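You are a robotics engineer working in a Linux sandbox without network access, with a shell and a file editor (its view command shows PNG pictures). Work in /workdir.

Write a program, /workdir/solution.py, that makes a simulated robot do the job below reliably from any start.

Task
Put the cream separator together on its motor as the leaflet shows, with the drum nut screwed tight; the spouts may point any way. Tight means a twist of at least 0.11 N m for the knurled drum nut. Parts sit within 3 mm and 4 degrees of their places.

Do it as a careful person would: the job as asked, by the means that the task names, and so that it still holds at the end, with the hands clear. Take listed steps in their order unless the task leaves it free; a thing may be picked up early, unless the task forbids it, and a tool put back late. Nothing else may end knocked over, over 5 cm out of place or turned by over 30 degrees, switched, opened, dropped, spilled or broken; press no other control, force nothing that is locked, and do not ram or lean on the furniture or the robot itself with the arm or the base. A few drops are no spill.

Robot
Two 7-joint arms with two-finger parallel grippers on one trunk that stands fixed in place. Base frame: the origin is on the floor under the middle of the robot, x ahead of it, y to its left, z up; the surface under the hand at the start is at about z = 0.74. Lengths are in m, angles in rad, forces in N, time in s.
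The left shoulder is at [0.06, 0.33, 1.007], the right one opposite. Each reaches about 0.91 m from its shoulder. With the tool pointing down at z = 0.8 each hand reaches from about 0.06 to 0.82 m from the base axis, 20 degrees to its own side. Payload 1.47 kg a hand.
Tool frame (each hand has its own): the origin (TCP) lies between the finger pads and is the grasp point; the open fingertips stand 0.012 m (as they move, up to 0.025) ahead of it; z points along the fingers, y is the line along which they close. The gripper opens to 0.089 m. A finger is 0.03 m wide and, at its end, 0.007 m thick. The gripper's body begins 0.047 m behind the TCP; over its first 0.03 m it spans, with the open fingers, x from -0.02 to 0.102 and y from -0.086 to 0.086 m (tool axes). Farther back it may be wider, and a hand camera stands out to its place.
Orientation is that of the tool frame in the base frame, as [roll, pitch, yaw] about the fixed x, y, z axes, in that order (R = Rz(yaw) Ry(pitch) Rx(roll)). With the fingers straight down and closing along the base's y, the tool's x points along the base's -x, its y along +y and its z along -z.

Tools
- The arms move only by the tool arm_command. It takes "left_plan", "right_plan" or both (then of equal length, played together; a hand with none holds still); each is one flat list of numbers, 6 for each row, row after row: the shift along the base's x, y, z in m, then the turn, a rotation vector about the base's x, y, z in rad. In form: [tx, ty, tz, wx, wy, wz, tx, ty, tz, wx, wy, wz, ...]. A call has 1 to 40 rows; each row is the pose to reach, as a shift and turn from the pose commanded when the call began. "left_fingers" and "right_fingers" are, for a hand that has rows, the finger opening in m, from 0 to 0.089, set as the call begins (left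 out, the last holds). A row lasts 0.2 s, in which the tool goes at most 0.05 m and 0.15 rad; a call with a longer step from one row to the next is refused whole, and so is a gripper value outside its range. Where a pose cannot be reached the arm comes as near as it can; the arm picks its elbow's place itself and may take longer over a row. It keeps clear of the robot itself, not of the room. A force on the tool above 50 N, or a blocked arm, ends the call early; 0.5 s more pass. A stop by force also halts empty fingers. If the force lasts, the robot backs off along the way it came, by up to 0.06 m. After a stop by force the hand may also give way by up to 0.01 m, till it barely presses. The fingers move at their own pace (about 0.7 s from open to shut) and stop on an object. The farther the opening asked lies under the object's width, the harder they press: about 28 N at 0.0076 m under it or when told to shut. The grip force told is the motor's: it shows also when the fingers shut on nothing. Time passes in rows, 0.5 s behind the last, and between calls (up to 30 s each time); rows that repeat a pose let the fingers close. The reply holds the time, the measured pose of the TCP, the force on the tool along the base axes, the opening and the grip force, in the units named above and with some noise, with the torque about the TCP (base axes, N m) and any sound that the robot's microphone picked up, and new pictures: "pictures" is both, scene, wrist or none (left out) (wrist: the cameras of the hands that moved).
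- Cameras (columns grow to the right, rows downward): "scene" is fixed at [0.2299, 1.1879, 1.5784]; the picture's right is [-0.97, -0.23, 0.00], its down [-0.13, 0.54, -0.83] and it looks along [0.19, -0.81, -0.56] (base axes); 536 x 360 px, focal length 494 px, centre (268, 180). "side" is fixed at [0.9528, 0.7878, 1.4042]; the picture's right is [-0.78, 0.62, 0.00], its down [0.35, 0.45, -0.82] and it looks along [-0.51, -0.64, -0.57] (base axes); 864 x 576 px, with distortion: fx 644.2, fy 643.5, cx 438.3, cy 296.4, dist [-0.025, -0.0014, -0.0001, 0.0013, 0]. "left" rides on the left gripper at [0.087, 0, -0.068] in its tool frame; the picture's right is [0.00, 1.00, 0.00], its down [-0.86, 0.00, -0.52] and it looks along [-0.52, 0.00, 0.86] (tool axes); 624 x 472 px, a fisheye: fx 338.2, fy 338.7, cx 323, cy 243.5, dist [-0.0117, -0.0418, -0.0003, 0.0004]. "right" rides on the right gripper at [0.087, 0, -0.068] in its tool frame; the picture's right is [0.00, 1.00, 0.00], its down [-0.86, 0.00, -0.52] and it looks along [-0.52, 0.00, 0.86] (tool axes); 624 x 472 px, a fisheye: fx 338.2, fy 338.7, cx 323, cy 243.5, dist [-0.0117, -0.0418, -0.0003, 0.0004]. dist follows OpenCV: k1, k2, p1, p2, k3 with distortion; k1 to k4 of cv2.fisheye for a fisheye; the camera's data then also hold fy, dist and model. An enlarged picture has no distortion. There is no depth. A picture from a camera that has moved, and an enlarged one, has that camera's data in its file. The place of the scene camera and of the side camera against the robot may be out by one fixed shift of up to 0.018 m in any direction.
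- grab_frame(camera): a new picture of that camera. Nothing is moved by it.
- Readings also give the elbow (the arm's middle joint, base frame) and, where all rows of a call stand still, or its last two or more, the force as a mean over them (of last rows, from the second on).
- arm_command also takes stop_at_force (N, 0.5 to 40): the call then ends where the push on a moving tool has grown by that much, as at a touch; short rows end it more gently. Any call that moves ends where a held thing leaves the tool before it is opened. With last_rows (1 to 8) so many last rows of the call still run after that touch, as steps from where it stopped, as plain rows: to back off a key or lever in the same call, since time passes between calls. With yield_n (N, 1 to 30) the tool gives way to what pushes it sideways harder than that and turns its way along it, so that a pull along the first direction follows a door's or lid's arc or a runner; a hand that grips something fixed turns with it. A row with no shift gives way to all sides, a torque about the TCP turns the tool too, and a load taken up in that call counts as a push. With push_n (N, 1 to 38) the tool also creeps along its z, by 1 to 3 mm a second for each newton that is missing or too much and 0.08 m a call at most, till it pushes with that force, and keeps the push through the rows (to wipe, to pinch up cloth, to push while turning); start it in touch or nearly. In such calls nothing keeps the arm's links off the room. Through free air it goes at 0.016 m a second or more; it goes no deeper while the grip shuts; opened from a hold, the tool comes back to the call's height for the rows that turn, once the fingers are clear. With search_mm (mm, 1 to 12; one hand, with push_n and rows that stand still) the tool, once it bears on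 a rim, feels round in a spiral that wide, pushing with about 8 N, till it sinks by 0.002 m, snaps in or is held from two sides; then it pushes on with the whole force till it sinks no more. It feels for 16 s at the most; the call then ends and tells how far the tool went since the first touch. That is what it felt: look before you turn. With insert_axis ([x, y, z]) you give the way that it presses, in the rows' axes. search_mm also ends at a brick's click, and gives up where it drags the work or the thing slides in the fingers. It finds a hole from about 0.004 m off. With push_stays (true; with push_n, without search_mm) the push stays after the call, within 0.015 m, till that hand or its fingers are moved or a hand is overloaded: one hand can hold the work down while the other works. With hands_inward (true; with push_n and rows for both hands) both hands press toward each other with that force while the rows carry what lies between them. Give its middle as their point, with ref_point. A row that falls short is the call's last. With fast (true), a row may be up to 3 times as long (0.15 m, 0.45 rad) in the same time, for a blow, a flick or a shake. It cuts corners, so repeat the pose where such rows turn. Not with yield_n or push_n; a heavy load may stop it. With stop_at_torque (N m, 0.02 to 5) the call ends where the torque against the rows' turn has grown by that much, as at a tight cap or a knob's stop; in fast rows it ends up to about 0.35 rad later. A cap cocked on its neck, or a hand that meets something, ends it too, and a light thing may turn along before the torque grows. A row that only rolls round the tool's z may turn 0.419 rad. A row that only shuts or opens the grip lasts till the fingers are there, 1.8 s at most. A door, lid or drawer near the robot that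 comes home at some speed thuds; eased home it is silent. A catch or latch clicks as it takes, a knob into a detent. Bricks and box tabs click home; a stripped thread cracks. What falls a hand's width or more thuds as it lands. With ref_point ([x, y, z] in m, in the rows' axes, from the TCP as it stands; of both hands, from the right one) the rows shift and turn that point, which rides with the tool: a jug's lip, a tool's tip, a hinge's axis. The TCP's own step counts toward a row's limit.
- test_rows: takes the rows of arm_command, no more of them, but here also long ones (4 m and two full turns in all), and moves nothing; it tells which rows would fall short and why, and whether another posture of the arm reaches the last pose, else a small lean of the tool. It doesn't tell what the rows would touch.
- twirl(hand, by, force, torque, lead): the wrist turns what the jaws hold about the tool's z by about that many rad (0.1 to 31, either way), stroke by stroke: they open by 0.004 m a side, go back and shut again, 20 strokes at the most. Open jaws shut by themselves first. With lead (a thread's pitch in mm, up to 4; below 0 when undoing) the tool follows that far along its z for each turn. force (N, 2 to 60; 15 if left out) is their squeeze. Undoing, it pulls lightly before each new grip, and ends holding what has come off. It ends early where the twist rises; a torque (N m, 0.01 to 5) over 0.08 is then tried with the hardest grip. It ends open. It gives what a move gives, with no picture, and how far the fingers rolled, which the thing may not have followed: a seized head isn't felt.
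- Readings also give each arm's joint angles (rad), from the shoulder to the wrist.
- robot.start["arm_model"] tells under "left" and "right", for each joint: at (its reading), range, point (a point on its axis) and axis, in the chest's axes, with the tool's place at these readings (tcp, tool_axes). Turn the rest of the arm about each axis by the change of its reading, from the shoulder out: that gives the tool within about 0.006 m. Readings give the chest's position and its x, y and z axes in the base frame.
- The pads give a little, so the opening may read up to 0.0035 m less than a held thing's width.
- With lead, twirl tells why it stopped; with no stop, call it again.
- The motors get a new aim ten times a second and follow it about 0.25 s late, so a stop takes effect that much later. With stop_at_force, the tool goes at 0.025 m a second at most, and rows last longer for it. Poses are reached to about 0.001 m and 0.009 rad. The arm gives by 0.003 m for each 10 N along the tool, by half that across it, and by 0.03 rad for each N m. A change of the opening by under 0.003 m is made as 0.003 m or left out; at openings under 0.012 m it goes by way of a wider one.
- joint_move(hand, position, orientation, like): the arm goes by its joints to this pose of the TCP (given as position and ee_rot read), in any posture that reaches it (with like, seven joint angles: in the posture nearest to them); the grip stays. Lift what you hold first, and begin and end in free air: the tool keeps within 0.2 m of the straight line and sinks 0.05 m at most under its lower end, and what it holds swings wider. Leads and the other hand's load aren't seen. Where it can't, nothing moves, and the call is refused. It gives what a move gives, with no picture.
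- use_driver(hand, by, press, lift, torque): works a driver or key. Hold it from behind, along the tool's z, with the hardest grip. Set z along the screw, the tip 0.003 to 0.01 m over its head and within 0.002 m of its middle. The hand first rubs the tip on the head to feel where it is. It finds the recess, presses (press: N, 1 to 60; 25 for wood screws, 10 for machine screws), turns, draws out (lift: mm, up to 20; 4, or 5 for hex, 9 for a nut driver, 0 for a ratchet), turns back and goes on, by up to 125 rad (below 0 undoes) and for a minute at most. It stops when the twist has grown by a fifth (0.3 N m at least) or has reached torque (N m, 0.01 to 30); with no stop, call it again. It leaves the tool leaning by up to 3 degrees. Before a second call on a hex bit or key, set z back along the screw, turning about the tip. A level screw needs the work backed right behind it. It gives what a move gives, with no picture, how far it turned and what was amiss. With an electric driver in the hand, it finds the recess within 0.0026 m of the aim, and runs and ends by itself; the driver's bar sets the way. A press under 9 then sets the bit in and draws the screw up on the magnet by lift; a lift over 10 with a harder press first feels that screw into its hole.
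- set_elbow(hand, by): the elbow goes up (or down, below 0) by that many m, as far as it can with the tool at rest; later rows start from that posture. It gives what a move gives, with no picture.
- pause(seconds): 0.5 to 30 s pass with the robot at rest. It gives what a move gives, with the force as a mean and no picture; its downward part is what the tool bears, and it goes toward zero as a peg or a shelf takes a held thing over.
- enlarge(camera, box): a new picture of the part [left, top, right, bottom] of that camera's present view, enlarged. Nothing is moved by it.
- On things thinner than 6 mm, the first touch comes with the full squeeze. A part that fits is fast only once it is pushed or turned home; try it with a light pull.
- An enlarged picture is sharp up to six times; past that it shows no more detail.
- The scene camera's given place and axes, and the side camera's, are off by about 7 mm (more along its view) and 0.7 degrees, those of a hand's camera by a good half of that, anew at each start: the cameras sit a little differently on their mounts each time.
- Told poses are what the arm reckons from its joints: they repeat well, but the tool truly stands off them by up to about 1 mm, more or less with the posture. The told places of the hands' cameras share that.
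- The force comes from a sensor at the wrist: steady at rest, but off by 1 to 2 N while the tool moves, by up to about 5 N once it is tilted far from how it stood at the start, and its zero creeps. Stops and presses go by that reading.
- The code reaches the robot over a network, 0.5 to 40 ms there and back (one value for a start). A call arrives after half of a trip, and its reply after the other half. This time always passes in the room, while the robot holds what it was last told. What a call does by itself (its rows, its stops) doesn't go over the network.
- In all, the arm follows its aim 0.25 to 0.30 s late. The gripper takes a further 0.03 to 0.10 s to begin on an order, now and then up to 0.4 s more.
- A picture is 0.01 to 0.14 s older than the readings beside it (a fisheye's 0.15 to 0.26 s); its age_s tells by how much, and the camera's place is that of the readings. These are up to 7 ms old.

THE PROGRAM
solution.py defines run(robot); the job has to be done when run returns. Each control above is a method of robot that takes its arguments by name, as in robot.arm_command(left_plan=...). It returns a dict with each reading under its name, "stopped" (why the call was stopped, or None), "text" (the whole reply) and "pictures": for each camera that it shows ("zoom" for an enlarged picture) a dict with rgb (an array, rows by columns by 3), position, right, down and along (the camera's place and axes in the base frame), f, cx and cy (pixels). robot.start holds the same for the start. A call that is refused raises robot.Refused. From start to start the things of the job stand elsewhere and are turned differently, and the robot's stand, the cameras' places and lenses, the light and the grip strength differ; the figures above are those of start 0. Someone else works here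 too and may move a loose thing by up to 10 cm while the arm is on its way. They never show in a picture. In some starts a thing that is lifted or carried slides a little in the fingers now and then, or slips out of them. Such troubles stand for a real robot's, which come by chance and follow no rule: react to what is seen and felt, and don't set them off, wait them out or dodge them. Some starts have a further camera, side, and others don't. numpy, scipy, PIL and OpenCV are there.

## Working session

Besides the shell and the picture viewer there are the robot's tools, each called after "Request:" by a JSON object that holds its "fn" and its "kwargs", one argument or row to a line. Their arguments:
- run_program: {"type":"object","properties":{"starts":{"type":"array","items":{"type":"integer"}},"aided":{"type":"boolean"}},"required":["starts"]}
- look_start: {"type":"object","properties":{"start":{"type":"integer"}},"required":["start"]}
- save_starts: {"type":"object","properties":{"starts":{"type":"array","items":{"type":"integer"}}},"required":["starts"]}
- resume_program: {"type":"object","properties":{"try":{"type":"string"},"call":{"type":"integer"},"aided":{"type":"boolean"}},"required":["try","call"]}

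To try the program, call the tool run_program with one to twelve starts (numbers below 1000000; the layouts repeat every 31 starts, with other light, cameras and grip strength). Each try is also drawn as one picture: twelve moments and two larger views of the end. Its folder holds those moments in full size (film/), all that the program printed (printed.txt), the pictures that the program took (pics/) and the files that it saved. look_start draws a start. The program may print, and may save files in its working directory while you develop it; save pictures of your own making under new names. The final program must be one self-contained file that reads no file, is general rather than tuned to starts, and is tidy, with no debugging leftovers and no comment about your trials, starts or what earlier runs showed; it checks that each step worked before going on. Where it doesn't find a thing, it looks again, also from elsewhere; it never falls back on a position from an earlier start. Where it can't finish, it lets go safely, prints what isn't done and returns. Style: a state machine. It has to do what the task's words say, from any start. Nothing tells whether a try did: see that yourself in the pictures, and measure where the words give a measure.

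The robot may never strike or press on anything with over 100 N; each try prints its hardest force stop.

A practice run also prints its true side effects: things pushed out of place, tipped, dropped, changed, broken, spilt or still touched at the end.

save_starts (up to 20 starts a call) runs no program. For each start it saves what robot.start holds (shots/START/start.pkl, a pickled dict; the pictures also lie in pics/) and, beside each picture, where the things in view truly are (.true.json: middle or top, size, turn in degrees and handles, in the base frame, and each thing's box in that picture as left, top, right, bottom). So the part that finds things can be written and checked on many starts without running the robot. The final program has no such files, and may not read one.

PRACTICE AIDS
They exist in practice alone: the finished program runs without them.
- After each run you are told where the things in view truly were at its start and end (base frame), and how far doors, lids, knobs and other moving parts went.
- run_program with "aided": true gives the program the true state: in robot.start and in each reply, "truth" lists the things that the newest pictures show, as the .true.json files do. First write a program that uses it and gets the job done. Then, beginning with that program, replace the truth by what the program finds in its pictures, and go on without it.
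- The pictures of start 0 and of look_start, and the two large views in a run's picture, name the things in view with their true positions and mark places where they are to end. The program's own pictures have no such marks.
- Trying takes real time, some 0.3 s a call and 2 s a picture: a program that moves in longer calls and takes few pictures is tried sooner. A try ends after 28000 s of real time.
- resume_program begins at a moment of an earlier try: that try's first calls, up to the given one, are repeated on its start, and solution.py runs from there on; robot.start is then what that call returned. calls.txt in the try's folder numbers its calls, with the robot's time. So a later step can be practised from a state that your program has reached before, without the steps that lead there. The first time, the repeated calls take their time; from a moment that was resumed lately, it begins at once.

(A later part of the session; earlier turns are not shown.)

```bash
cd /workdir; sed -n 290,560p dev/p3_bench.py
```

```text
    Step(CONE, 74, 126, 80, 25.8, 44, 17.6, 3),
    Step(CONE, 84, 126, 90, 25.8, 44, 17.6, 3),
    Step(CONE, 94, 126, 100, 25.8, 44, 17.6, 3),
    Step(HOOD, 72, 92, 77, 31, 50, 49.4, 3),
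    Step(NUT, 139, 140, 140.5, 31, 50, 3, 6),
    Step(SKIM, 86, 92, 89.5, 5.2, 13, 14, 12, aside=56.4, along=0, play=1.3),
    Step(CREAM, 112, 118, 115.5, 5.2, 13, 14, 12, aside=56.4, along=0, play=1.3),
    Step(CHAMBER, 138, 144, 141.5, 72.4, 89, 15, 5, play=1.1),
    Step(FLOAT, 148, 169, 171.5, 57, 75, 5.5, 2, play=1.1),
    Step(HOPPER, 166, 172, 169.5, 21.4, 40, 12.5, 7, play=1.3),
    Step(PLUG, 176.7, 191, 190, 22, 40, 49, 0, play=1.3),
]
# The parts that the fingers span, and how high over its foot each is widest, in mm.
GIRTHS = {BASE: 4, CONE: 0.5, HOOD: 18, NUT: 6.5, FLOAT: 6.5, PLUG: 54}
NUT_HOME = 129 * MM
NUT_PITCH_MM = 2.0
NUT_TORQUE = 0.22
BRAKE_FORCE = 11
PLUG_FORCE = 40
SAG = 0.6 * MM      # how far that force draws the fingertips toward the shoulder


# ------------------------------------------------------------------ planning

@dataclass
class Plan:
    """Which arm takes a body, how it leans, and where its camera is at both
    ends.  With `shift`, the body is only put elsewhere on the table."""
    step: Step
    body: Body
    arm: Arm
    lean: float
    side: int
    pick: float
    place: float
    cost: float
    shift: bool = False


def repeats(failed, arm, side, pick):
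    """The added cost of a grip that is like those that failed."""
    return 1.5 * sum(p.arm is arm and p.side == side and abs(wrapped(p.pick - pick)) < 0.5 for p in failed)


class Planner:
    """Chooses poses and routes that the arms reach and that touch nothing."""
    LEANS = (0, 0.15, -0.15, 0.3, -0.3, 0.42, -0.42, 0.52, -0.52, 0.62, -0.62, -0.75)

    def __init__(self, arms, bench, least_room=2.5 * MM):
        self.arms, self.bench, self.least_room = arms, bench, least_room
        self.parked = {arm: arm.chain.balls(arm.chain.solve(*arm.parking), 0.089) for arm in arms}

    def other(self, arm):
        return self.arms[1 - self.arms.index(arm)]

    def strain(self, arm, position, axes, opening, without=()):
        """How awkward a pose is; infinite where it will not do."""
        joints = arm.chain.solve(position, axes)
        if joints is None:
            return np.inf
        balls = arm.chain.balls(joints, opening)
        room = min(self.bench.clearance(balls, without), gap_between(balls, self.parked[self.other(arm)]) - 0.03)
        if room < self.least_room:
            return np.inf
        return 3 * max(0, 1 - room / 0.03) ** 2 + 2 * max(0, 1.1 - joints[3]) + 0.03 * joints[6] ** 2

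    def grip_strain(self, arm, step, position, axes, away, without):
        """The strain of a pose at a part, and of the pose that way from it."""
        if position[2] + step.lowest_tip(axes) < TABLE + MM:
            return np.inf
        strain = self.strain(arm, position, axes, step.gap, without)
        return strain if strain == np.inf else strain + self.strain(arm, position + away, axes, step.gap, without)

    def options(self, arm, step, body, lean, side, away, without):
        """The strain of holding the body, for each side of the camera that will do."""
        out = []
        for phi in arm.chain.bearing(body.foot) + span(2.4, 0.3):
            position, axes = step.grip(body, phi, lean, side)
            if body.pipe is None or side * axes[:, 1] @ heading(body.pipe) < 0.7:
                out.append((self.grip_strain(arm, step, position, axes, away, without), phi))
        return [option for option in out if option[0] < np.inf]

    def pipe_strain(self, body, turned):
        """How much a spout's pipe, once on the motor, would be in the way."""
        if body.pipe is None:
            return 0
        pipe = body.pipe + turned
        end = self.bench.motor.foot + body.shape.pipe * heading(pipe)
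        near = min([apart(end, b.foot) - b.shape.radius for b in self.bench.loose
                    if b is not body and b.shape is not BLOCK], default=1)
        crossed = any(b.pipe is not None and abs(wrapped(b.pipe - pipe)) < 0.5 for b in self.bench.stack)
        return 3 * max(0, 1 - near / 0.11) + 2 * crossed

    def plan(self, step, body, failed, shift=False):
        """The easiest way to take the body to its seat, or only to pick it up, that is unlike those that failed."""
        bench, best, least = self.bench, None, np.inf
        seated = Body(step.shape, bench.motor.foot + UP * step.guided)
        lift = (bench.top + 0.02 - seated.foot[2]) * UP
        for lean in self.LEANS if body.tilt < 0.8 else ():
            effort = 2 * abs(lean) + 4 * lean ** 2
            for arm, side in itertools.product(self.arms, step.sides):
                far = 0.5 * apart(arm.chain.shoulder, body.foot)
                if effort + far >= least or far > 0.45:
                    continue
                picks = places = self.options(arm, step, body, lean, side, step.hover(body), [body])
                if picks and not shift:
                    places = self.options(arm, step, seated, lean, side, lift, bench.stack + [body])
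                for (first, pick), (second, place) in itertools.product(picks, places):
                    cost = effort + far + first + second + repeats(failed, arm, side, pick) \
                        + 0.05 * abs(place - pick) + self.pipe_strain(body, place - pick)
                    if cost < least:
                        best, least = Plan(step, body, arm, lean, side, pick, place, cost, shift), cost
        return best

    def turning(self, body, failed):
        """The way to pick up a fallen body that lets the hand turn it most nearly upright, or None."""
        step, plans = Crosswise(body.shape), []
        phis = np.arctan2(*body.axis[1::-1]) + np.linspace(0, 2 * np.pi, 2 if np.sin(body.tilt) > 0.1 else 12, False)
        for phi, lean, side in itertools.product(phis, span(1.2, 0.1), step.sides):
            position, axes = step.grip(body, phi, lean, side)
            own = (body.points() - position) @ axes
            if gap_between(np.c_[own, np.zeros((len(own), 2))], hand_balls(step.gap)[FINGERS:]) < 2 * MM:
                continue
            tilt, drop = next(self.standings(step, own, body.axis @ axes), (np.inf, 0))[:2]
            for arm in self.arms if tilt < body.tilt - 0.3 else ():
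                cost = 10 * tilt + 100 * drop + abs(side) + repeats(failed, arm, side, phi) \
                    + 0.5 * self.grip_strain(arm, step, position, axes, step.hover(body), [body])
                plans.append(Plan(step, body, arm, lean, side, phi, phi, cost, shift=True))
        return min((plan for plan in plans if plan.cost < np.inf), key=lambda plan: plan.cost, default=None)

    def standings(self, step, own, axis):
        """How a hand can stand a part on the table, from the most upright way on: the part's tilt, how
        far it is left to drop, the hand's lean and the TCP's height.  `own` and `axis` are in the tool frame."""
        slant, balls = np.arctan2(axis[0], -axis[2]), hand_balls(step.gap)[PADS:]
        for tilt in np.arange(0, min(abs(slant), 1.6) + 0.01, 0.05):
            lean = slant - np.sign(slant) * tilt
            axes = attitude(0, lean)
            touching = -(own @ axes[2]).min()
            needed = -min(step.lowest_tip(axes) - 2 * MM, (balls[:, :3] @ axes[2] - balls[:, 3]).min() - 4 * MM)
            if abs(lean) < 1.25 and needed < touching + 0.01:
                yield tilt, max(needed - touching, 0), lean, max(needed, touching)

    def resting(self, arm, step, body, load):
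        """The pose in which the arm stands the body that it holds on a free spot of the table."""
        own, axis = (body.points() - arm.position) @ arm.axes, body.axis @ arm.axes
        spots = self.bench.free_spots(body.shape, (arm.parking[0] + [0.15, 0, 0] + body.foot) / 2)[:12]
        for (tilt, _, lean, height), spot in itertools.product(self.standings(step, own, axis), spots):
            poses = []
            for phi in arm.chain.bearing(spot) + span(3.0, 0.3):
                axes = attitude(phi, lean)
                axes = axes if tilt else righting(axes @ axis) @ axes
                position = spot + height * UP - (axes @ own.mean(0)) * [1, 1, 0]
                strain = self.grip_strain(arm, step, position, axes, 0.06 * UP, ())
                poses.append((strain + 0.2 * abs(wrapped(phi - camera_side(arm.axes))), position, axes))
            for strain, position, axes in sorted(poses, key=lambda pose: pose[0])[:3]:
                if strain < np.inf and self.route(arm, position + 0.05 * UP, axes, load):
                    return position, axes
        raise Trouble(f"there is no room to put the {body.shape.name} down")

    def shifting(self, body, failed):
        """A plan that stands the body on a free spot of the table, or None."""
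        plan = self.plan(next(step for step in STEPS if step.shape is body.shape), body, failed, shift=True)
        return plan or (self.turning(body, failed) if body.fallen and body.shape in GIRTHS else None)

    def making_room(self, body, failed):
        """A plan that shifts a part which is in the way of this one, or None."""
        bench = copy.copy(self.bench)
        near = [other for other in bench.others(body) if other in bench.loose and other.shape is not BLOCK]
        near.sort(key=lambda other: apart(other.foot, body.foot) - other.shape.radius)
        for gone in [*([other] for other in near), near]:
            bench.loose = [other for other in self.bench.loose if other not in gone]
            if Planner(self.arms, bench).shifting(body, []):
                plan = next(filter(None, (self.shifting(other, failed) for other in gone)), None)
                if plan:
                    return plan
        return None

    def cramped(self, steps):
        """The parts for which the stack, as it grows by these steps, would leave the hand little room."""
        bench, found = copy.copy(self.bench), []
        ahead = Planner(self.arms, bench, least_room=9 * MM)
        for step in steps:
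            found += [body for body in bench.loose if body.shape is step.shape
                      and apart(body.foot, bench.motor.foot) < 0.2 and not ahead.plan(step, body, [])]
            bench.loose = [body for body in bench.loose if body.shape is not step.shape]
            bench.stack = bench.stack + [Body(step.shape, bench.motor.foot + step.home * UP)]
        return found

    def upright(self, step, body):
        """A plan for a hand that comes straight down on a body on the stack."""
        plans = [Plan(step, body, arm, 0, side, phi, phi, strain + apart(arm.chain.shoulder, body.foot))
                 for arm, side in itertools.product(self.arms, step.sides)
                 for strain, phi in self.options(arm, step, body, 0, side, 0.05 * UP, self.bench.stack)]
        if not plans:
            raise Trouble("neither hand can come straight down on the motor")
        return min(plans, key=lambda plan: plan.cost)

    def brakes(self, arm):
        """Poses in which the arm's shut fingers bear on the hood's shoulder from the
        side, under the sweep of the other hand; each with the way out from there."""
        options = []
        for bearing in arm.chain.bearing(arm.motor) + span(1.2, 0.2):
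            for roll in (np.pi / 2, -np.pi / 2):
                axes = attitude(bearing, np.pi / 2 - 0.35) @ turn(roll * UP)
                out = unit(UP - heading(bearing))
                touch = arm.motor - 0.028 * heading(bearing) + 0.109 * UP
                position = touch + 6.5 * MM * attitude(bearing, np.pi / 2 - 0.35)[:, 0] - fingertip(0) * axes[:, 2]
                strain = sum(self.strain(arm, position + back * out, axes, 0, self.bench.stack) for back in (0, 0.06))
                if strain < np.inf:
                    options.append((strain + 0.3 * abs(bearing - arm.chain.bearing(arm.motor)), position, axes, out))
        return [option[1:] for option in sorted(options, key=lambda option: option[0])]

    def within_reach(self, arm, position, axes):
        """The nearest place toward the arm's shoulder that it reaches, with its joint angles."""
        inward = -heading(arm.chain.bearing(position))
        for back in np.arange(10) * 0.02:
            joints = arm.chain.solve(position + back * inward, axes)
            if joints is not None and joints[3] > 0.9:
                return position + back * inward, axes, joints
        return None

    def climb(self, arm, position, axes, level, back):
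        """The poses by which a hand rises to a level, having first drawn back from the stack."""
        outward = (position - self.bench.motor.foot) * [1, 1, 0]
        places = []
        if back and 0.06 < np.linalg.norm(outward) < 0.25 and position[2] < self.bench.top + 0.03:
            position = position + back * unit(outward)
            places.append(position)
        if level > position[2] + 0.01:
            places.append(np.r_[position[:2], level])
        return [stop for stop in (self.within_reach(arm, place, axes) for place in places) if stop]

    def route(self, arm, position, axes, load=None):
        """The lowest chain of poses that leads to this one with room to spare, or None."""
        goal = position, axes, arm.chain.solve(position, axes)
        if goal[2] is None or self.bench.clearance(arm.chain.balls(goal[2], arm.opening, load)) < 0:
            return None
        best, least = None, np.inf
        for back, level in itertools.product((0, 0.04, 0.08), 0.85 + 0.035 * np.arange(10)):
            stops = self.climb(arm, arm.position, arm.axes, level, back) \
                + self.climb(arm, position, axes, level, back)[::-1] + [goal]
            lack, room = self.lack_of_room(arm, [arm.joints] + [stop[2] for stop in stops], load)
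            if lack <= 0:
                return stops
            if room > 2 * MM and lack < least:
                best, least = stops, lack
        return best

    def lack_of_room(self, arm, postures, load):
        """How far a path by the joints falls short of its margin, and its least clearance."""
        other = self.other(arm)
        beside = other.chain.balls(other.joints, other.opening)
        path = np.vstack([np.linspace(a, b, int(np.abs(b - a).max() / 0.07) + 4)
                          for a, b in zip(postures, postures[1:])])
        rooms, places = [], []
        for joints in path:
            balls = arm.chain.balls(joints, arm.opening, load)
            rooms.append(min(self.bench.clearance(balls), gap_between(balls, beside)))
            places.append(balls[0, :3])
        rooms, places = np.array(rooms), np.array(places)
        margin = np.minimum(*(rooms[end] + 0.1 * np.linalg.norm(places - places[end], axis=1) for end in (0, -1)))
        lack = np.minimum(margin, 0.025) - 4 * MM - rooms
        return lack.max(), rooms[lack > 0].min(initial=np.inf)
```

```bash
cd /workdir; sed -n 1,290p dev/p4_job.py
```

```text
# ------------------------------------------------------------------ the job

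class Job:
    """The state machine.  Each state is a method that returns the next one.

    find_motor > calibrate > survey, then for each part
        choose > approach > grip > carry > seat > (tighten | press) > check,
    and at last finish.  A part that is in the way, or that has fallen over,
    goes from grip to set_down instead.  A part that check finds out of place
    goes through regrip, centre or nudge.  Trouble anywhere leads to recover,
    and from there to set_down, revisit, survey and seek, or in the end to give_up."""
    TRIES = 10
    # Places over the table (ahead of the motor, beside it, the hand's lean), round by round.
    LOOKOUTS = [((-0.13, 0.27, 0.2), (-0.03, 0.27, 0.65)),
                ((-0.10, 0.36, 0.35), (0.0, 0.14, 0.5)),
                ((-0.16, 0.12, -0.1), (0.06, 0.30, 0.1))]
    # Poses about the motor (ahead, beside, height, side of the camera, lean).
    SIGHTS = [(0, 0, 0.14, 1.8, 0), (0, 0.04, 0.15, 0, 0), (0, 0, 0.14, -1.8, 0),
              (-0.02, -0.05, 0.26, -0.9, 0.25), (-0.02, 0, 0.25, 0.9, 0.25)]
    # Where a part is aimed at each try to seat it, beside the place that was seen.
    AIMS = np.array([(0, 0, 0), (0, 0, 0), (1.5, 0, 0), (-0.8, 1.3, 0), (-0.8, -1.3, 0)]) * MM

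    def __init__(self, robot):
        self.link = Link(robot)
        self.arms = [Arm(self.link, side) for side in ("left", "right")]
        self.steps = list(STEPS)
        self.bench = self.planner = self.plan = None
        self.part = None            # the part in work, where it was last seen or let go
        self.held = None            # how it sits in the hand
        self.delivered = False      # whether it has been brought over the motor
        self.clues = []             # places near which it may have fallen
        self.sought = None          # the body that seek found last
        self.tight = False          # whether the nut has taken its torque
        self.offset = np.zeros(3)   # of the stack's top from the motor's axis
        self.troubles, self.shifts, self.failed = 0, 0, []

    @property
    def step(self):
        return self.plan.step

    @property
    def arm(self):
        return self.plan.arm

    def run(self):
        state = self.find_motor
        while state:
            try:
                state = state()
            except Trouble as trouble:
                print(f"{state.__name__}: {trouble}")
                self.troubles += 1
                if state in (self.give_up, self.finish):
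                    break
                state = self.recover if self.troubles <= self.TRIES + 2 else self.give_up
        if self.steps:
            print("Not done:", ", ".join(step.shape.name for step in self.steps))

    # ---- moves and looks that the states share

    def again(self, state, why):
        """Counts a step that has to be done once more."""
        if self.troubles >= self.TRIES:
            raise Trouble(why)
        self.troubles += 1
        print(why)
        return state

    def doubt(self, body):
        """Sees to it that only a look from close by takes this body for real again."""
        self.bench.doubted.append(body)
        self.clues.append(body.foot)

    def travel(self, arm, position, axes):
        """Goes to a pose by a clear way, and watches that a held part comes along."""
        load = self.load(arm)
        stops = self.planner.route(arm, position, axes, load)
        if not stops:
            raise Trouble(f"the {arm.side} arm finds no clear way")
        for stop in stops:
            arm.jump(*stop)
            if load is not None:
                self.expect_held()

    def visit(self, arm, position, axes):
        """Goes to a pose for looking, or as near as the arm reaches.  False where there is no way."""
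        stop = self.planner.within_reach(arm, position, axes)
        stops = stop and self.planner.route(arm, *stop[:2])
        for stop in stops or ():
            arm.jump(*stop)
        return bool(stops)

    def load(self, arm):
        """The held part as discs in the tool frame, or as a ball while it is not upright."""
        if self.held is None or arm is not self.arm:
            return None
        body = self.held_body()
        bulk = [*body.foot, 0, body.shape.radius]
        if body.tilt > 0.25:
            bulk = [*body.middle, np.hypot(body.shape.radius, body.shape.height / 2), 0]
        balls = np.array([bulk, *([*p, 0.011, 0] for p in pipe_points(body))])
        balls[:, :3] = (balls[:, :3] - arm.position) @ arm.axes
        return balls

    def park(self, arm):
        if np.linalg.norm(arm.position - arm.parking[0]) > 0.01:
            self.travel(arm, *arm.parking)

    def hold(self, body):
        """Notes how the body sits in the hand."""
        arm = self.arm
        pipe = None if body.pipe is None else heading(body.pipe) @ arm.axes
        self.held = (body.foot - arm.position) @ arm.axes, body.axis @ arm.axes, pipe

    def held_body(self):
        foot, axis, pipe = self.held
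        axes = self.arm.axes
        if pipe is not None:
            pipe = np.arctan2(*(axes @ pipe)[1::-1])
        return Body(self.step.shape, self.arm.position + axes @ foot, axes @ axis, pipe=pipe)

    def holding(self):
        return self.held is not None and abs(self.arm.opening - self.step.width) < 3.5 * MM

    def expect_held(self):
        if not self.holding():
            raise Trouble(f"the {self.step.shape.name} has left the fingers")
        self.part = self.held_body()

    def measure_held(self):
        """Looks how the part sits in the fingers now.  False where the picture does not tell."""
        self.expect_held()
        arm, body = self.arm, self.held_body()
        view = arm.zoom(body.rings(), 6 * MM)
        x, y, z = arm.axes.T
        zero, pivot = np.zeros(3), arm.position + z * (fingertip(arm.opening) - 4 * MM)
        fits = [fit(view, body, np.array([[*x * slide, *zero], [*z * slide, *zero], [*zero, *y * swing],
                                          [*y * MM, *zero], [*zero, *x * 0.03]]), pivot)
                for slide, swing in ((2 * MM, 0.03), (9 * MM, 0.25))]
        body = likelier(*fits)
        if body.score > SURE:
            self.hold(body)
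        return body.score > SURE

    def upright_pose(self, foot, phi=None):
        """The tool's pose at which the held part stands upright with its foot there."""
        axes = righting(self.held_body().axis) @ self.arm.axes
        if phi is not None:
            axes = turn((phi - camera_side(axes)) * UP) @ axes
        return foot - axes @ self.held[0], axes

    def close_on(self, body, position, axes):
        """Lowers the open fingers round the body, and shuts them if it is still there."""
        arm, name = self.arm, body.shape.name
        if arm.slide(position, axes, step=0.005, stop_at_force=4) and arm.position[2] > position[2] + 1.5 * MM:
            raise Trouble(f"the fingers met something on the way down to the {name}")
        seen = locate(arm.zoom(body.rings(), 6 * MM), body, 3 * MM, self.bench.others(body), lean=0.01)
        if seen.score < SURE:
            raise Trouble(f"the {name} is no longer between the fingers")
        arm.fingers(0)
        self.hold(body)
        if not self.holding():
            raise Trouble(f"the fingers missed the {name}")

    def let_go(self, lift):
        """Opens the fingers and raises them by `lift`, and at least over the part's top."""
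        arm, step = self.arm, self.step
        self.part, self.held = self.held_body(), None
        arm.fingers(step.width + (7.3 * MM if step.aside else 13 * MM))
        arm.slide(arm.position + max(lift, step.shape.height - step.tips + 0.015) * UP)

    def on_axis(self, height):
        """The point of the stack's axis at this height, as the working arm reckons it."""
        return self.arm.motor + self.offset + height * UP

    def come_over(self):
        """Takes a hand straight over the part on the stack, and the other out of the way."""
        bench, step, part = self.bench, self.step, self.part
        self.plan = plan = self.planner.upright(step, part)
        position, axes = step.grip(Body(step.shape, self.on_axis(0)), plan.place, 0, plan.side)
        position[2] = max(bench.top, part.at(step.shape.height)[2]) + 0.05
        bench.loose.append(part)
        try:
            self.park(self.planner.other(plan.arm))
            self.travel(plan.arm, position, axes)
        finally:
            bench.loose.remove(part)

    def take_from_stack(self):
        arm, plan = self.arm, self.plan
        position, axes = self.step.grip(self.part, plan.place, plan.lean, plan.side)
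        arm.fingers(self.step.gap)
        arm.slide(np.r_[position[:2], arm.position[2]], axes)
        self.close_on(self.part, position, axes)

    def inspect(self, height):
        """The part as it is seen on the stack, at that height or else somewhat higher and askew."""
        step = self.step
        hiders = [body for body in self.bench.stack if body.at(body.shape.height)[2] > TABLE + step.seat + 8 * MM]
        body = Body(step.shape, self.on_axis(height), pipe=self.part.pipe)
        view = self.arm.zoom(body.rings(), 6 * MM)
        fits = [locate(view, body.moved(higher * UP), reach, hiders, rise=higher + 2 * MM, lean=lean)
                for reach, higher, lean in ((2.5 * MM, 0, 0.03), (5 * MM, 5 * MM, 0.15))]
        for seen in fits:
            if seen.score < CLEAR or seen.foot[2] < TABLE + step.home - 3 * MM:
                seen.score = 0
        return likelier(*fits)

    # ---- states: getting to know the table

    def find_motor(self):
        """Looks for the motor, and brings the hands down to where the forearms pass under the shelf."""
        motor = find([arm.look() for arm in self.arms], MOTOR)
        for arm in self.arms:
            arm.slide(np.r_[arm.position[:2], arm.parking[0][2]])
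        for (arm, side), ahead in itertools.product(zip(self.arms, (1, -1)), (0.30, 0.42)):
            if motor is None:
                position, axes = arm.parking[0] + [ahead - 0.3, -0.08 * side, 0.07], attitude(0, 0.5)
                arm.jump(position, axes, arm.chain.solve(position, axes))
                motor = find([arm.look()], MOTOR)
        if motor is None:
            print("The motor was not found.")
            return None
        self.bench = Bench(motor)
        self.planner = Planner(self.arms, self.bench)
        return self.calibrate

    def calibrate(self):
        """Each hand looks at the motor from several sides."""
        bench = self.bench
        for arm in self.arms:
            self.park(arm)
        for arm in [arm for arm in self.arms if arm.motor is None]:
            views, bearing = [], arm.chain.bearing(bench.motor.foot)
            for *place, phi, lean in self.SIGHTS:
                if self.visit(arm, bench.motor.foot + turn(bearing * UP) @ place, attitude(bearing + phi, lean)):
                    views.append(arm.zoom(bench.motor.rings()[24 * 6:], 14 * MM))
            self.park(arm)
            result = calibrate(views, bench.motor)
            if result is None:
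                raise Trouble(f"the {arm.side} camera does not make out the motor")
            arm.mount, arm.motor = result
        bench.place_motor(sum(arm.motor for arm in self.arms) / 2)
        return self.survey

    def survey(self):
        """Both hands look over the table, from more places while a part is missing."""
        bench, views = self.bench, []
        shapes = [step.shape for step in self.steps]
        for lookouts in self.LOOKOUTS:
            for arm, side in zip(self.arms, (1, -1)):
                other = self.planner.other(arm)
                if abs(other.position[1] - bench.motor.foot[1]) < 0.2:
                    self.park(other)
                for ahead, beside, lean in lookouts:
                    place = bench.motor.foot + [ahead, side * beside, 0.29]
                    place[0] = max(place[0], arm.chain.shoulder[0] + 0.28 + 0.2 * lean)
                    if self.visit(arm, place, attitude(0, lean)):
                        views.append(arm.look())
            bench.survey(views, shapes + [BLOCK], SURE if lookouts is self.LOOKOUTS[-1] else CLEAR)
            found = [body.shape for body in bench.loose if body.shape is not BLOCK]
            if self.clues and found.count(shapes[0]) < shapes.count(shapes[0]):
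                return self.seek
            if len(found) == len(shapes):
                break
        return self.choose

    def seek(self):
        """Looks from close by, and from three sides, for a part that may have fallen in any way."""
        bench, place, views = self.bench, self.clues[-1], []
        self.clues = [clue for clue in self.clues if apart(clue, place) > 0.05]
        arm = min(self.arms, key=lambda arm: apart(arm.chain.shoulder, place))
        self.park(self.planner.other(arm))
        arm.fingers(0.089)
        height = max(TABLE + 0.17, (bench.top + 0.09) * (apart(place, bench.motor.foot) < 0.2))
        for phi in arm.chain.bearing(place) + np.array([1.9, 0, -1.9]):
            if self.visit(arm, np.r_[place[:2], height] + 0.02 * heading(phi), attitude(phi)):
                views.append(arm.look())
        self.sought = bench.seek(views, self.steps[0].shape, place) if views else None
        if self.sought is None:
            return self.seek if self.clues else self.survey
        bench.loose.append(self.sought)
        return self.choose

    # ---- states: one part after the other

    def choose(self):
        """Plans the leaflet's next step or, where that cannot be done yet, what prepares it."""
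```

```bash
cd /workdir; sed -n 290,570p dev/p4_job.py; cat dev/dbg.py
```

```text
        """Plans the leaflet's next step or, where that cannot be done yet, what prepares it."""
        bench, planner, step = self.bench, self.planner, self.steps[0]
        bodies = sorted((body for body in bench.loose if body.shape is step.shape),
                        key=lambda body: (not body.fallen, apart(body.foot, bench.motor.foot)))
        if not bodies:
            self.clues = [body.foot for body in bench.doubted] + ([self.part.foot] if self.part else [])
            bench.doubted = []
            raise Trouble(f"the {step.shape.name} was not found")
        body, failed = bodies[0], self.failed
        cramped = planner.cramped(self.steps) if step.shape is SKIM and self.troubles < 3 else []
        plan = next(filter(None, (planner.shifting(other, failed) for other in cramped)), None) \
            or planner.plan(step, body, failed) or planner.shifting(body, failed)
        if plan is None and body is not self.sought:
            bench.loose.remove(body)
            self.doubt(body)
            return self.again(self.seek, f"the {step.shape.name} seems to be shut in")
        plan = plan or planner.making_room(body, failed) \
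            or Planner(self.arms, bench, least_room=-4 * MM).shifting(body, failed)
        if plan is None:
            raise Trouble(f"there is no way to take the {step.shape.name}")
        self.plan = plan
        if plan.shift:
            return self.again(self.approach, f"the {plan.body.shape.name} has to be stood elsewhere first")
        return self.approach

    def approach(self):
        """Takes the hand over the part and makes sure of its place."""
        bench, plan, step, arm, body = self.bench, self.plan, self.step, self.arm, self.plan.body
        self.failed.append(plan)
        self.park(self.planner.other(arm))
        position, axes = step.grip(body, plan.pick, plan.lean, plan.side)
        arm.fingers(step.gap)
        self.travel(arm, position + step.hover(body), axes)
        if not bench.as_known(arm.look(), body):
            raise Trouble("something is no longer where it was seen")
        self.doubt(body)
        found = relocate(arm.zoom(body.rings(), 10 * MM), body, 9 * MM, bench.others(body))
        if found.score < CLEAR:
            raise Trouble(f"the {step.shape.name} is not under the hand")
        if found.tilt < 0.025:
            found = Body(found.shape, found.at(step.tips) - step.tips * UP, pipe=found.pipe)
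        bench.loose.remove(body)
        self.part = found
        return self.grip

    def grip(self):
        arm, step, plan, body = self.arm, self.step, self.plan, self.part
        position, axes = step.grip(body, plan.pick, plan.lean, plan.side)
        away = step.hover(body)
        arm.slide(position + away - 0.015 * unit(away), axes)
        self.close_on(body, position, axes)
        self.bench.doubted.pop()
        stopped = arm.slide(position + np.linalg.norm(away) * UP, step=0.02)
        if stopped:
            raise Trouble(stopped)
        self.expect_held()
        return self.set_down if plan.shift else self.carry

    def carry(self):
        above = self.on_axis(self.bench.top + 0.02 + self.step.aside / 6 - TABLE)
        self.travel(self.arm, *self.upright_pose(above, self.plan.place))
        return self.seat

    def seat(self):
        """Lowers the part onto the stack by touch, and lets go once it is guided."""
        arm, step, name = self.arm, self.step, self.step.shape.name
        self.delivered, self.tight = True, False
        clear = self.bench.top + 0.010 - TABLE
        lowest = step.meets if step.shape is FLOAT else step.seat - 2 * MM
        for aim in self.AIMS:
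            if not self.measure_held():
                raise Trouble(f"the {name} is not made out in the fingers")
            arm.slide(*self.upright_pose(self.on_axis(clear) + aim))
            position, axes = self.upright_pose(self.on_axis(step.meets + 4 * MM) + aim)
            if not arm.slide(position, axes, step=0.004, stop_at_force=4):
                arm.slide(position - (step.meets + 4 * MM - lowest) * UP, axes, step=MM, stop_at_force=4)
            height = self.held_body().foot[2] - TABLE
            if height < step.guided or not self.holding():
                self.let_go(min(clear - step.guided, 0.03) + 0.015)
                return {NUT: self.tighten, PLUG: self.press}.get(step.shape, self.check)
            arm.slide(arm.position + (clear - height) * UP, step=0.01)
        raise Trouble(f"the {name} does not go onto its seat")

    def tighten(self):
        """One hand brakes the drum while the other screws the nut down."""
        self.plan = self.planner.upright(self.step, self.part)
        arm, brake = self.arm, self.planner.other(self.arm)
        self.park(arm)
        brakes = self.planner.brakes(brake)
        if not brakes:
            raise Trouble("there is no room to hold the drum")
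        touch, axes, out = brakes[0]
        brake.fingers(0)
        self.travel(brake, touch + 0.06 * out, axes)
        try:
            brake.slide(touch + 0.012 * out)
            idle = brake.force()
            brake.slide(touch - 0.008 * out, step=MM, stop_at_force=3)
            for _ in range(8):
                if (brake.force() - idle) @ out < BRAKE_FORCE:
                    brake.rows([*-1.5 * MM * out, 0, 0, 0])
            self.screw_down()
        finally:
            brake.slide(touch + 0.06 * out)
        return self.check

    def screw_down(self):
        arm, step = self.arm, self.step
        position, axes = step.grip(Body(NUT, self.on_axis(self.part.foot[2] - TABLE)), self.plan.place, 0)
        arm.fingers(step.gap)
        self.travel(arm, position + 0.05 * UP, axes)
        arm.slide(position, axes, step=0.005, stop_at_force=4)
        for _ in range(6):
            stopped = arm.twirl(12, NUT_TORQUE, NUT_PITCH_MM) or ""
            self.tight = "torque" in stopped
            if self.tight or "nothing" in stopped:
                break
            arm.slide(np.r_[position[:2], arm.position[2]], righting(-arm.axes[:, 2]) @ arm.axes)
        arm.slide(position + 0.045 * UP)

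    def press(self):
        """Pushes the plug home with shut fingers, in short steps that draw its head over its foot."""
        self.come_over()
        arm, step = self.arm, self.step
        plug = self.inspect(self.part.foot[2] - TABLE)
        if plug.score < SURE:
            raise Trouble("the plug does not stand in the hopper")
        head = plug.at(PLUG.height) + fingertip(0) * UP
        home = np.r_[plug.at(6 * MM)[:2], TABLE + step.seat + PLUG.height + fingertip(0)] \
            + SAG * heading(arm.chain.bearing(head))
        arm.fingers(0)
        arm.slide(head + 8 * MM * UP)
        idle = arm.force()
        arm.slide(head - 4 * MM * UP, step=0.0015, stop_at_force=3)
        heights = [np.inf, np.inf]
        for _ in range(22):
            heights.append(arm.position[2])
            short = PLUG_FORCE - (arm.reading("force") - idle)[2]
            if short < 2 or heights[-3] < min(heights[-1] + 0.3 * MM, home[2] + 1.2 * MM):
                break
            arm.rows([*(home - arm.position)[:2], -min(short * 0.25, 2.5) * MM, 0, 0, 0])
        for _ in range(12):
            if (arm.reading("force") - idle)[2] > 4:
                arm.rows([*(home - arm.position)[:2], 3 * MM, 0, 0, 0])
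        arm.slide(home + 0.03 * UP)
        arm.fingers(step.gap)
        return self.check

    def check(self):
        """Looks whether the part sits where it belongs, and goes on to the next."""
        step, name = self.step, self.step.shape.name
        body = self.inspect(step.home)
        if body.score < SURE:
            raise Trouble(f"the {name} is not seen on the motor")
        self.part = body
        error = body.foot - self.arm.motor - step.home * UP
        if abs(error[2]) > 2 * MM or body.tilt > 0.05:
            return self.again({NUT: self.tighten, PLUG: self.press}.get(step.shape, self.regrip),
                              f"the {name} is not down on its seat")
        if step.shape is NUT and not self.tight:
            return self.again(self.tighten, "the nut is not tight yet")
        if np.hypot(*error[:2]) > min(step.play + 0.3 * MM * self.shifts, 2.6 * MM):
            self.shifts += 1
            state = self.nudge if step.shape is FLOAT else self.centre
            return state if self.shifts < 6 else self.again(state, f"the {name} stays off the axis")
        self.bench.stack.append(Body(step.shape, self.bench.motor.foot + step.home * UP, pipe=body.pipe))
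        if step.shape in (SKIM, CREAM, CHAMBER, HOPPER):
            self.offset = 0.5 * np.r_[error[:2], 0]
        self.steps.pop(0)
        self.troubles, self.shifts, self.failed, self.clues, self.bench.doubted = 0, 0, [], [], []
        self.part, self.delivered = None, False
        return self.choose if self.steps else self.finish

    def finish(self):
        for arm in self.arms:
            self.park(arm)
        return None

    # ---- states: putting things right

    def regrip(self):
        """Takes a part that sits askew in the fingers again, to seat it anew."""
        self.take_from_stack()
        self.arm.slide(self.arm.position + 0.01 * UP, step=0.005)
        return self.seat

    def centre(self):
        """Shifts a part that is down on its seat to the middle of its play."""
        arm = self.arm
        self.take_from_stack()
        arm.slide(arm.position + np.r_[(arm.motor - self.part.foot)[:2], 0], step=MM)
        self.let_go(0.045)
        return self.check

    def nudge(self):
        """Drags the float, which no open finger reaches in its cup, under the shut fingertips."""
        error = np.r_[(self.part.foot - self.arm.motor)[:2], 0]
        self.come_over()
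        arm = self.arm
        top = arm.motor + error + (self.step.seat + FLOAT.height + fingertip(0)) * UP
        arm.fingers(0)
        arm.slide(top + 0.015 * UP)
        arm.slide(top - 2 * MM * UP, step=MM, stop_at_force=2)
        arm.rows([0, 0, -0.7 * MM, 0, 0, 0])
        arm.slide(arm.position - error, step=MM)
        arm.slide(arm.position + 0.04 * UP)
        arm.fingers(self.step.gap)
        return self.check

    def set_down(self):
        """Stands the held part on a free spot of the table, or tips it onto its foot there."""
        arm, step = self.arm, self.step
        self.delivered = False
        for _ in range(2):
            self.measure_held()
            position, axes = self.planner.resting(arm, step, self.held_body(), self.load(arm))
            self.travel(arm, position + 0.05 * UP, axes)
        if not arm.slide(position + 0.012 * UP, axes, step=0.005, stop_at_force=4):
            arm.slide(position - MM * UP, axes, step=MM, stop_at_force=2)
        self.let_go(0.09)
        if self.troubles > self.TRIES:
            return self.finish
        if self.part.tilt > 0.06:
            self.clues.append(self.part.foot)
            return self.survey
        self.bench.loose.append(Body(step.shape, [*self.part.foot[:2], TABLE], pipe=self.part.pipe))
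        return self.choose

    def recover(self):
        """Frees the hand, and chooses where the job is taken up again."""
        if self.held is not None and not self.holding():
            last, self.part, self.held = self.part.foot, self.held_body(), None
            self.delivered = not self.plan.shift and apart(self.part.foot, self.arm.motor) < 0.06
            self.clues += list(np.linspace(self.part.foot, last, round(apart(self.part.foot, last) / 0.14) + 1))
        if self.plan:
            arm, lowest = self.arm, self.arm.position[2] - 0.03
            if self.held is None:
                arm.fingers(self.step.gap)
            else:
                lowest = self.held_body().points()[:, 2].min()
            rise = (self.bench.top + 0.02 if self.delivered else TABLE + 0.095) - lowest
            if rise > 0.005:
                arm.slide(arm.position + rise * UP)
        if self.holding():
            return self.set_down
        if self.troubles > self.TRIES:
            return self.finish
        if self.bench is None:
            return self.find_motor
        if any(arm.motor is None for arm in self.arms):
            return self.calibrate
        return self.revisit if self.delivered else self.survey

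    def revisit(self):
        """Looks whether a part that was lost from the hand or from sight is on the stack."""
        self.delivered = False
        self.part = Body(self.step.shape, self.on_axis(self.step.meets), pipe=self.part.pipe)
        self.come_over()
        self.delivered = self.inspect(self.step.home).score > SURE
        self.clues.append(self.part.foot)
        return self.check if self.delivered else self.survey

    def give_up(self):
        """Lowers what is still held until it rests on something, and lets go."""
        if self.holding():
            self.arm.slide(self.arm.position + (TABLE - self.held_body().foot[2]) * UP, step=0.005, stop_at_force=3)
            self.let_go(0.08)
        return self.finish


def run(robot):
    Job(robot).run()


# ---- development only
import pickle, time as _time
np.set_printoptions(precision=2, suppress=True, linewidth=200)
_NAMES={'drum base':BASE,'drum cone':CONE,'drum hood':HOOD,'skim milk spout':SKIM,'cream spout':CREAM,'float chamber':CHAMBER,'float':FLOAT,'milk hopper':HOPPER,'hopper plug':PLUG,'knurled drum nut':NUT,'round block':BLOCK}
_G={'log':[],'n':0}
def _truth(job,shape,near):
    o=[]
    for t in job.link.readings.get('truth',[]):
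        if _NAMES.get(t['name']) is shape:
            c=np.array(t['centre'])
            if shape.pipe and t['tilt']<10: c=c-heading(np.radians(t['yaw']))*(shape.pipe-0.058)/2
            o.append((np.linalg.norm(c-near),'true %s foot %.0f tilt %s yaw %s'%((c[:2]*1e3).round(1),t['foot_top_z'][0]*1e3,t['tilt'],t['yaw'])))
    return min(o)[1] if o else ''
def _b(b): return '%s %s tilt %.1f sc %.2f%s'%(b.shape.name,(b.foot*1e3).round(1),np.degrees(b.tilt),b.score,'' if b.pipe is None else ' pipe %.0f'%np.degrees(wrapped(b.pipe)))
def _wrap(cls,name,after):
    f=getattr(cls,name)
    def g(self,*a,**k):
        r=f(self,*a,**k); after(self,r,*a,**k); return r
    g.__name__=name; setattr(cls,name,g)
def _call(self,r,control,**k):
    _G['n']+=1
    s=r['stopped']
    if s and 'as much as was asked' not in s: print('   [%d %s stopped: %s]'%(_G['n'],control,s[:150]))
    extra=[l for l in r['text'].split('\n') if not l.startswith(('left','right','chest','time','stopped','stops so far'))] if control in('arm_command','joint_move','twirl','pause') else []
    extra=[l for l in extra if l.strip() and 'fingers rolled' not in l and 'stops so far' not in l]
    if extra: print('   [%d %s %s]'%(_G['n'],control,extra))
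_wrap(Link,'call',_call)
def _view(self,r,pic):
    if 'along' in pic and pic['rgb'] is not self.lens['rgb']:
        _G['log'].append(dict(n=_G['n'],hand=self.side,pic={k:(v if k!='rgb' else cv2.imencode('.png',v)[1]) for k,v in pic.items()},p=self.position,R=self.axes,opening=self.opening,mount=self.mount,truth=self.link.readings.get('truth'),state=_G.get('state')))
_wrap(Arm,'view',_view)
def _state(name):
    f=getattr(Job,name)
    def g(self):
        _G['state']=(name,(self.steps[0] if name in('survey','choose','calibrate','find_motor') or not self.plan else self.step).shape.name if self.steps else '')
        if name not in('grip','carry','check','choose','seat'): print('== %s %s call %d t %.0f cpu %.0f'%(*_G['state'],_G['n'],self.link.readings['time'],_time.process_time()))
        return f(self)
    g.__name__=name; setattr(Job,name,g)
for _n in ('find_motor','calibrate','survey','approach','grip','carry','seat','tighten','press','check','recover','finish','regrip','centre','nudge','choose','seek','set_down','revisit','give_up'): _state(_n)
_wrap(Job,'calibrate',lambda s,r:[print('  ',a.side,a.mount*1e3,a.motor*1e3) for a in s.arms])
_wrap(Job,'survey',lambda s,r:([print('  ',_b(b),_truth(s,b.shape,b.foot)) for b in s.bench.loose],print('   sides',np.array(s.bench.sides)-s.bench.motor.foot[1],'back',(s.bench.back-s.bench.motor.foot[0])[::40])))
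_wrap(Job,'choose',lambda s,r:print('   plan',s.arm.side,'lean',s.plan.lean,'side',s.plan.side,'phi %.1f %.1f'%(s.plan.pick,s.plan.place)))
_wrap(Job,'approach',lambda s,r:print('   found sc %.2f'%_G.get('lsc',0),_b(s.part),_truth(s,s.part.shape,s.part.foot)))
_wrap(Bench,'seek',lambda s,r,v,sh,a:(_G['log'].append(dict(n=_G['n'],seek=(len(v),sh.name,a,[(b.shape.name,b.foot,b.axis,b.pipe) for b in s.stack],[(b.shape.name,b.foot,b.axis,b.pipe) for b in s.loose]),state=('seek',''),pic={},truth=None)),print('seek:',r and _b(r),r and (r.middle*1e3).round(),_truth(_G['job'],sh,r.middle if r else a))))
_wrap(Job,'hold',lambda s,r,b:_G.update(sc=b.score))
_loc0=locate
def locate(view,body,reach,*a,**k):
    r=_loc0(view,body,reach,*a,**k); _G['lsc']=r.score
    if (_G.get('state',[''])[0] in('grip','regrip','centre') or reach==9*MM) and r.score<0.65: print('     locate sc %.2f'%r.score,(r.foot-body.foot)*1e3,'tilt %.1f'%np.degrees(r.tilt))
    return r
def _mh(self):
    b=self.held_body(); ok=_mh0(self); c=self.held_body(); c.score=_G['sc']*ok; print('   held',_b(c),'slid(tool)',(c.foot-b.foot)@self.arm.axes*1e3,'open %.1f'%(self.arm.opening*1e3),_truth(self,c.shape,c.foot)); return ok
_mh0=Job.measure_held; Job.measure_held=_mh
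def _lg(self,lift): print('   let go at',_b(self.held_body()),'seat %.0f'%((TABLE+self.step.seat)*1e3)); _lg0(self,lift)
_lg0=Job.let_go; Job.let_go=_lg
_wrap(Job,'inspect',lambda s,b,h:print('   seen',_b(b),'err',(b.foot-s.arm.motor-h*UP)*1e3,_truth(s,b.shape,b.foot)))
_LOG=[]
import builtins as _bi
def print(*a):
    # the full log goes to a file, only notable lines to the reply
    t=' '.join(map(str,a)); _LOG.append(t)
    if not t.startswith(('  ','==')) or 'stopped' in t and 'push on the tool' not in t and 'twist' not in t: _bi.print(t)
def run(robot):
    job=_G['job']=Job(robot)
    try: job.run()
    finally:
        import resource; print('END t %.0f cpu %.0f mem %.0f'%(job.link.readings['time'],_time.process_time(),resource.getrusage(0).ru_maxrss/1e3)); pickle.dump(_G['log'],open('log.pkl','wb')); open('full.txt','w').write('\n'.join(_LOG)+'\n')
```

```bash
cd /workdir; grep -n -B8 -A25 "met something" runs/021_start64/full.txt | cut -c1-220; echo; ls runs/021_start64 runs/021_start64/film; grep -n "float" runs/021_start63/full.txt | cut -c1-200 | tail -12
```

```text
56-   [216 twirl ['strokes: 5']]
57-   [218 twirl ['strokes: 5']]
58-   [220 twirl stopped: the twist at the wrist rose to the torque asked for]
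59-   [220 twirl ['strokes: 5']]
60-   seen drum nut [583.4 -25.2 869.2] tilt 0.9 sc 0.75 err [ 0.46 -0.82  0.16] true [585. -25.] foot 869 tilt 0 yaw 104.0
61-   plan left lean 0 side 1 phi -0.4 -0.3
62-== approach skim milk spout call 224 t 451 cpu 43
63-   found sc 0.80 skim milk spout [723.5 236.9 739.5] tilt 0.0 sc 0.00 pipe 27 true [723.4 234.3] foot 740 tilt 0 yaw 28.0
64:grip: the fingers met something on the way down to the skim milk spout
65-== recover skim milk spout call 235 t 466 cpu 43
66-== survey skim milk spout call 237 t 468 cpu 43
67-   milk hopper [ 670.2 -380.2  740. ] tilt 0.0 sc 0.87 true [ 672. -380.] foot 740 tilt 0 yaw -24.0
68-   cream spout [ 436.7 -195.4  740. ] tilt 0.0 sc 0.84 pipe 78 true [ 437.7 -196.1] foot 740 tilt 0 yaw 80.0
69-   float chamber [ 479.9 -422.5  740.2] tilt 0.0 sc 0.85 true [ 481. -423.] foot 740 tilt 0 yaw 2.0
70-   skim milk spout [678.2 255.1 740. ] tilt 0.0 sc 0.79 pipe 30 true [676.  252.3] foot 740 tilt 0 yaw 30.0
71-   float [414.2  23.  740. ] tilt 0.0 sc 0.78 true [413.  21.] foot 740 tilt 0 yaw -93.0
72-   hopper plug [756.8 -61.  740. ] tilt 0.0 sc 0.77 true [758. -62.] foot 740 tilt 0 yaw 123.0
73-   round block [ 684.2 -178.3  740. ] tilt 0.0 sc 0.86 true [ 685. -180.] foot 740 tilt 0 yaw -90.0
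74-   sides [-0.62  0.63] back [0.15 0.15 0.42 0.42 0.27 0.27 0.27 0.28 0.28 0.42 0.42 0.42 0.42 0.15]
75-   plan left lean 0 side -1 phi -0.1 0.0
76-== approach skim milk spout call 249 t 481 cpu 56
77-   found sc 0.75 skim milk spout [676.9 254.4 740.1] tilt 0.0 sc 0.00 pipe 30 true [676.  252.3] foot 740 tilt 0 yaw 30.0
78-   held skim milk spout [585.3 -20.9 911.9] tilt 0.1 sc 0.68 pipe 37 slid(tool) [-0.48 -1.63 -0.43] open 5.2 true [584.6 -23.6] foot 911 tilt 0 yaw 38.0
79-   let go at skim milk spout [586.8 -22.4 826.3] tilt 0.1 sc 0.00 pipe 37 seat 826
80-   seen skim milk spout [586.6 -23.4 825.8] tilt 0.1 sc 0.72 pipe 37 err [ 0.53 -0.69 -0.17] true [585.6 -25.6] foot 826 tilt 0 yaw 38.0
81-   plan right lean 0 side -1 phi 0.6 0.5
82-== approach cream spout call 272 t 521 cpu 57
83-   found sc 0.83 cream spout [ 436.2 -196.   739.9] tilt 0.0 sc 0.00 pipe 78 true [ 437.7 -196.1] foot 740 tilt 0 yaw 80.0
84-   held cream spout [582.  -25.4 911.8] tilt 0.5 sc 0.78 pipe 72 slid(tool) [-0.96 -1.14 -0.39] open 5.2 true [583.4 -26.3] foot 911 tilt 0 yaw 72.0
85-   let go at cream spout [583.2 -24.4 852.3] tilt 0.1 sc 0.00 pipe 72 seat 852
86-   seen cream spout [583.3 -24.8 852.3] tilt 0.3 sc 0.80 pipe 72 err [ 0.29 -0.43  0.32] true [585.4 -25.3] foot 852 tilt 0 yaw 72.0
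87-   plan right lean 0 side 0 phi 0.1 0.2
88-== approach float chamber call 295 t 550 cpu 59
89-   found sc 0.85 float chamber [ 480.2 -422.4  740.1] tilt 0.0 sc 0.00 true [ 481. -423.] foot 740 tilt 0 yaw 2.0

runs/021_start64:
calls.txt
film
film.png
full.txt
log.pkl
pics
printed.txt
solution.py

runs/021_start64/film:
00_0s.png
01_26s.png
02_52s.png
03_98s.png
04_125s.png
05_157s.png
06_191s.png
07_237s.png
08_298s.png
09_472s.png
10_584s.png
11_694s.png
131:   let go at float chamber [586.5 -23.  878.3] tilt 0.2 sc 0.00 seat 878
132:   seen float chamber [586.4 -22.7 878.1] tilt 0.3 sc 0.80 err [0.8  1.43 0.06] true [586. -23.] foot 878 tilt 0 yaw -13.0
133:== centre float chamber call 371 t 665 cpu 103
134:   let go at float chamber [585.1 -23.5 878.2] tilt 0.3 sc 0.00 seat 878
135:   seen float chamber [585.3 -23.5 878.1] tilt 0.3 sc 0.80 err [-0.36  0.65  0.14] true [585. -24.] foot 878 tilt 0 yaw -13.0
137:== approach float call 382 t 676 cpu 104
138:   found sc 0.79 float [ 555.2 -179.1  739.8] tilt 0.0 sc 0.00 true [ 554. -180.] foot 740 tilt 0 yaw -125.0
139:   held float [586.1 -24.2 932.1] tilt 0.4 sc 0.77 slid(tool) [0.05 1.12 0.56] open 56.8 true [585. -25.] foot 932 tilt 0 yaw -128.0
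140:   let go at float [585.5 -23.7 909. ] tilt 0.4 sc 0.00 seat 888
141:   seen float [586.1 -19.4 887.7] tilt 0.2 sc 0.90 err [ 0.48  4.77 -0.32] true [586. -20.] foot 888 tilt 0 yaw -129.0
142:== nudge float call 405 t 699 cpu 105
143:   seen float [585.1 -24.  887.6] tilt 0.1 sc 0.90 err [-0.55  0.11 -0.37] true [584. -24.] foot 888 tilt 0 yaw -129.0
```

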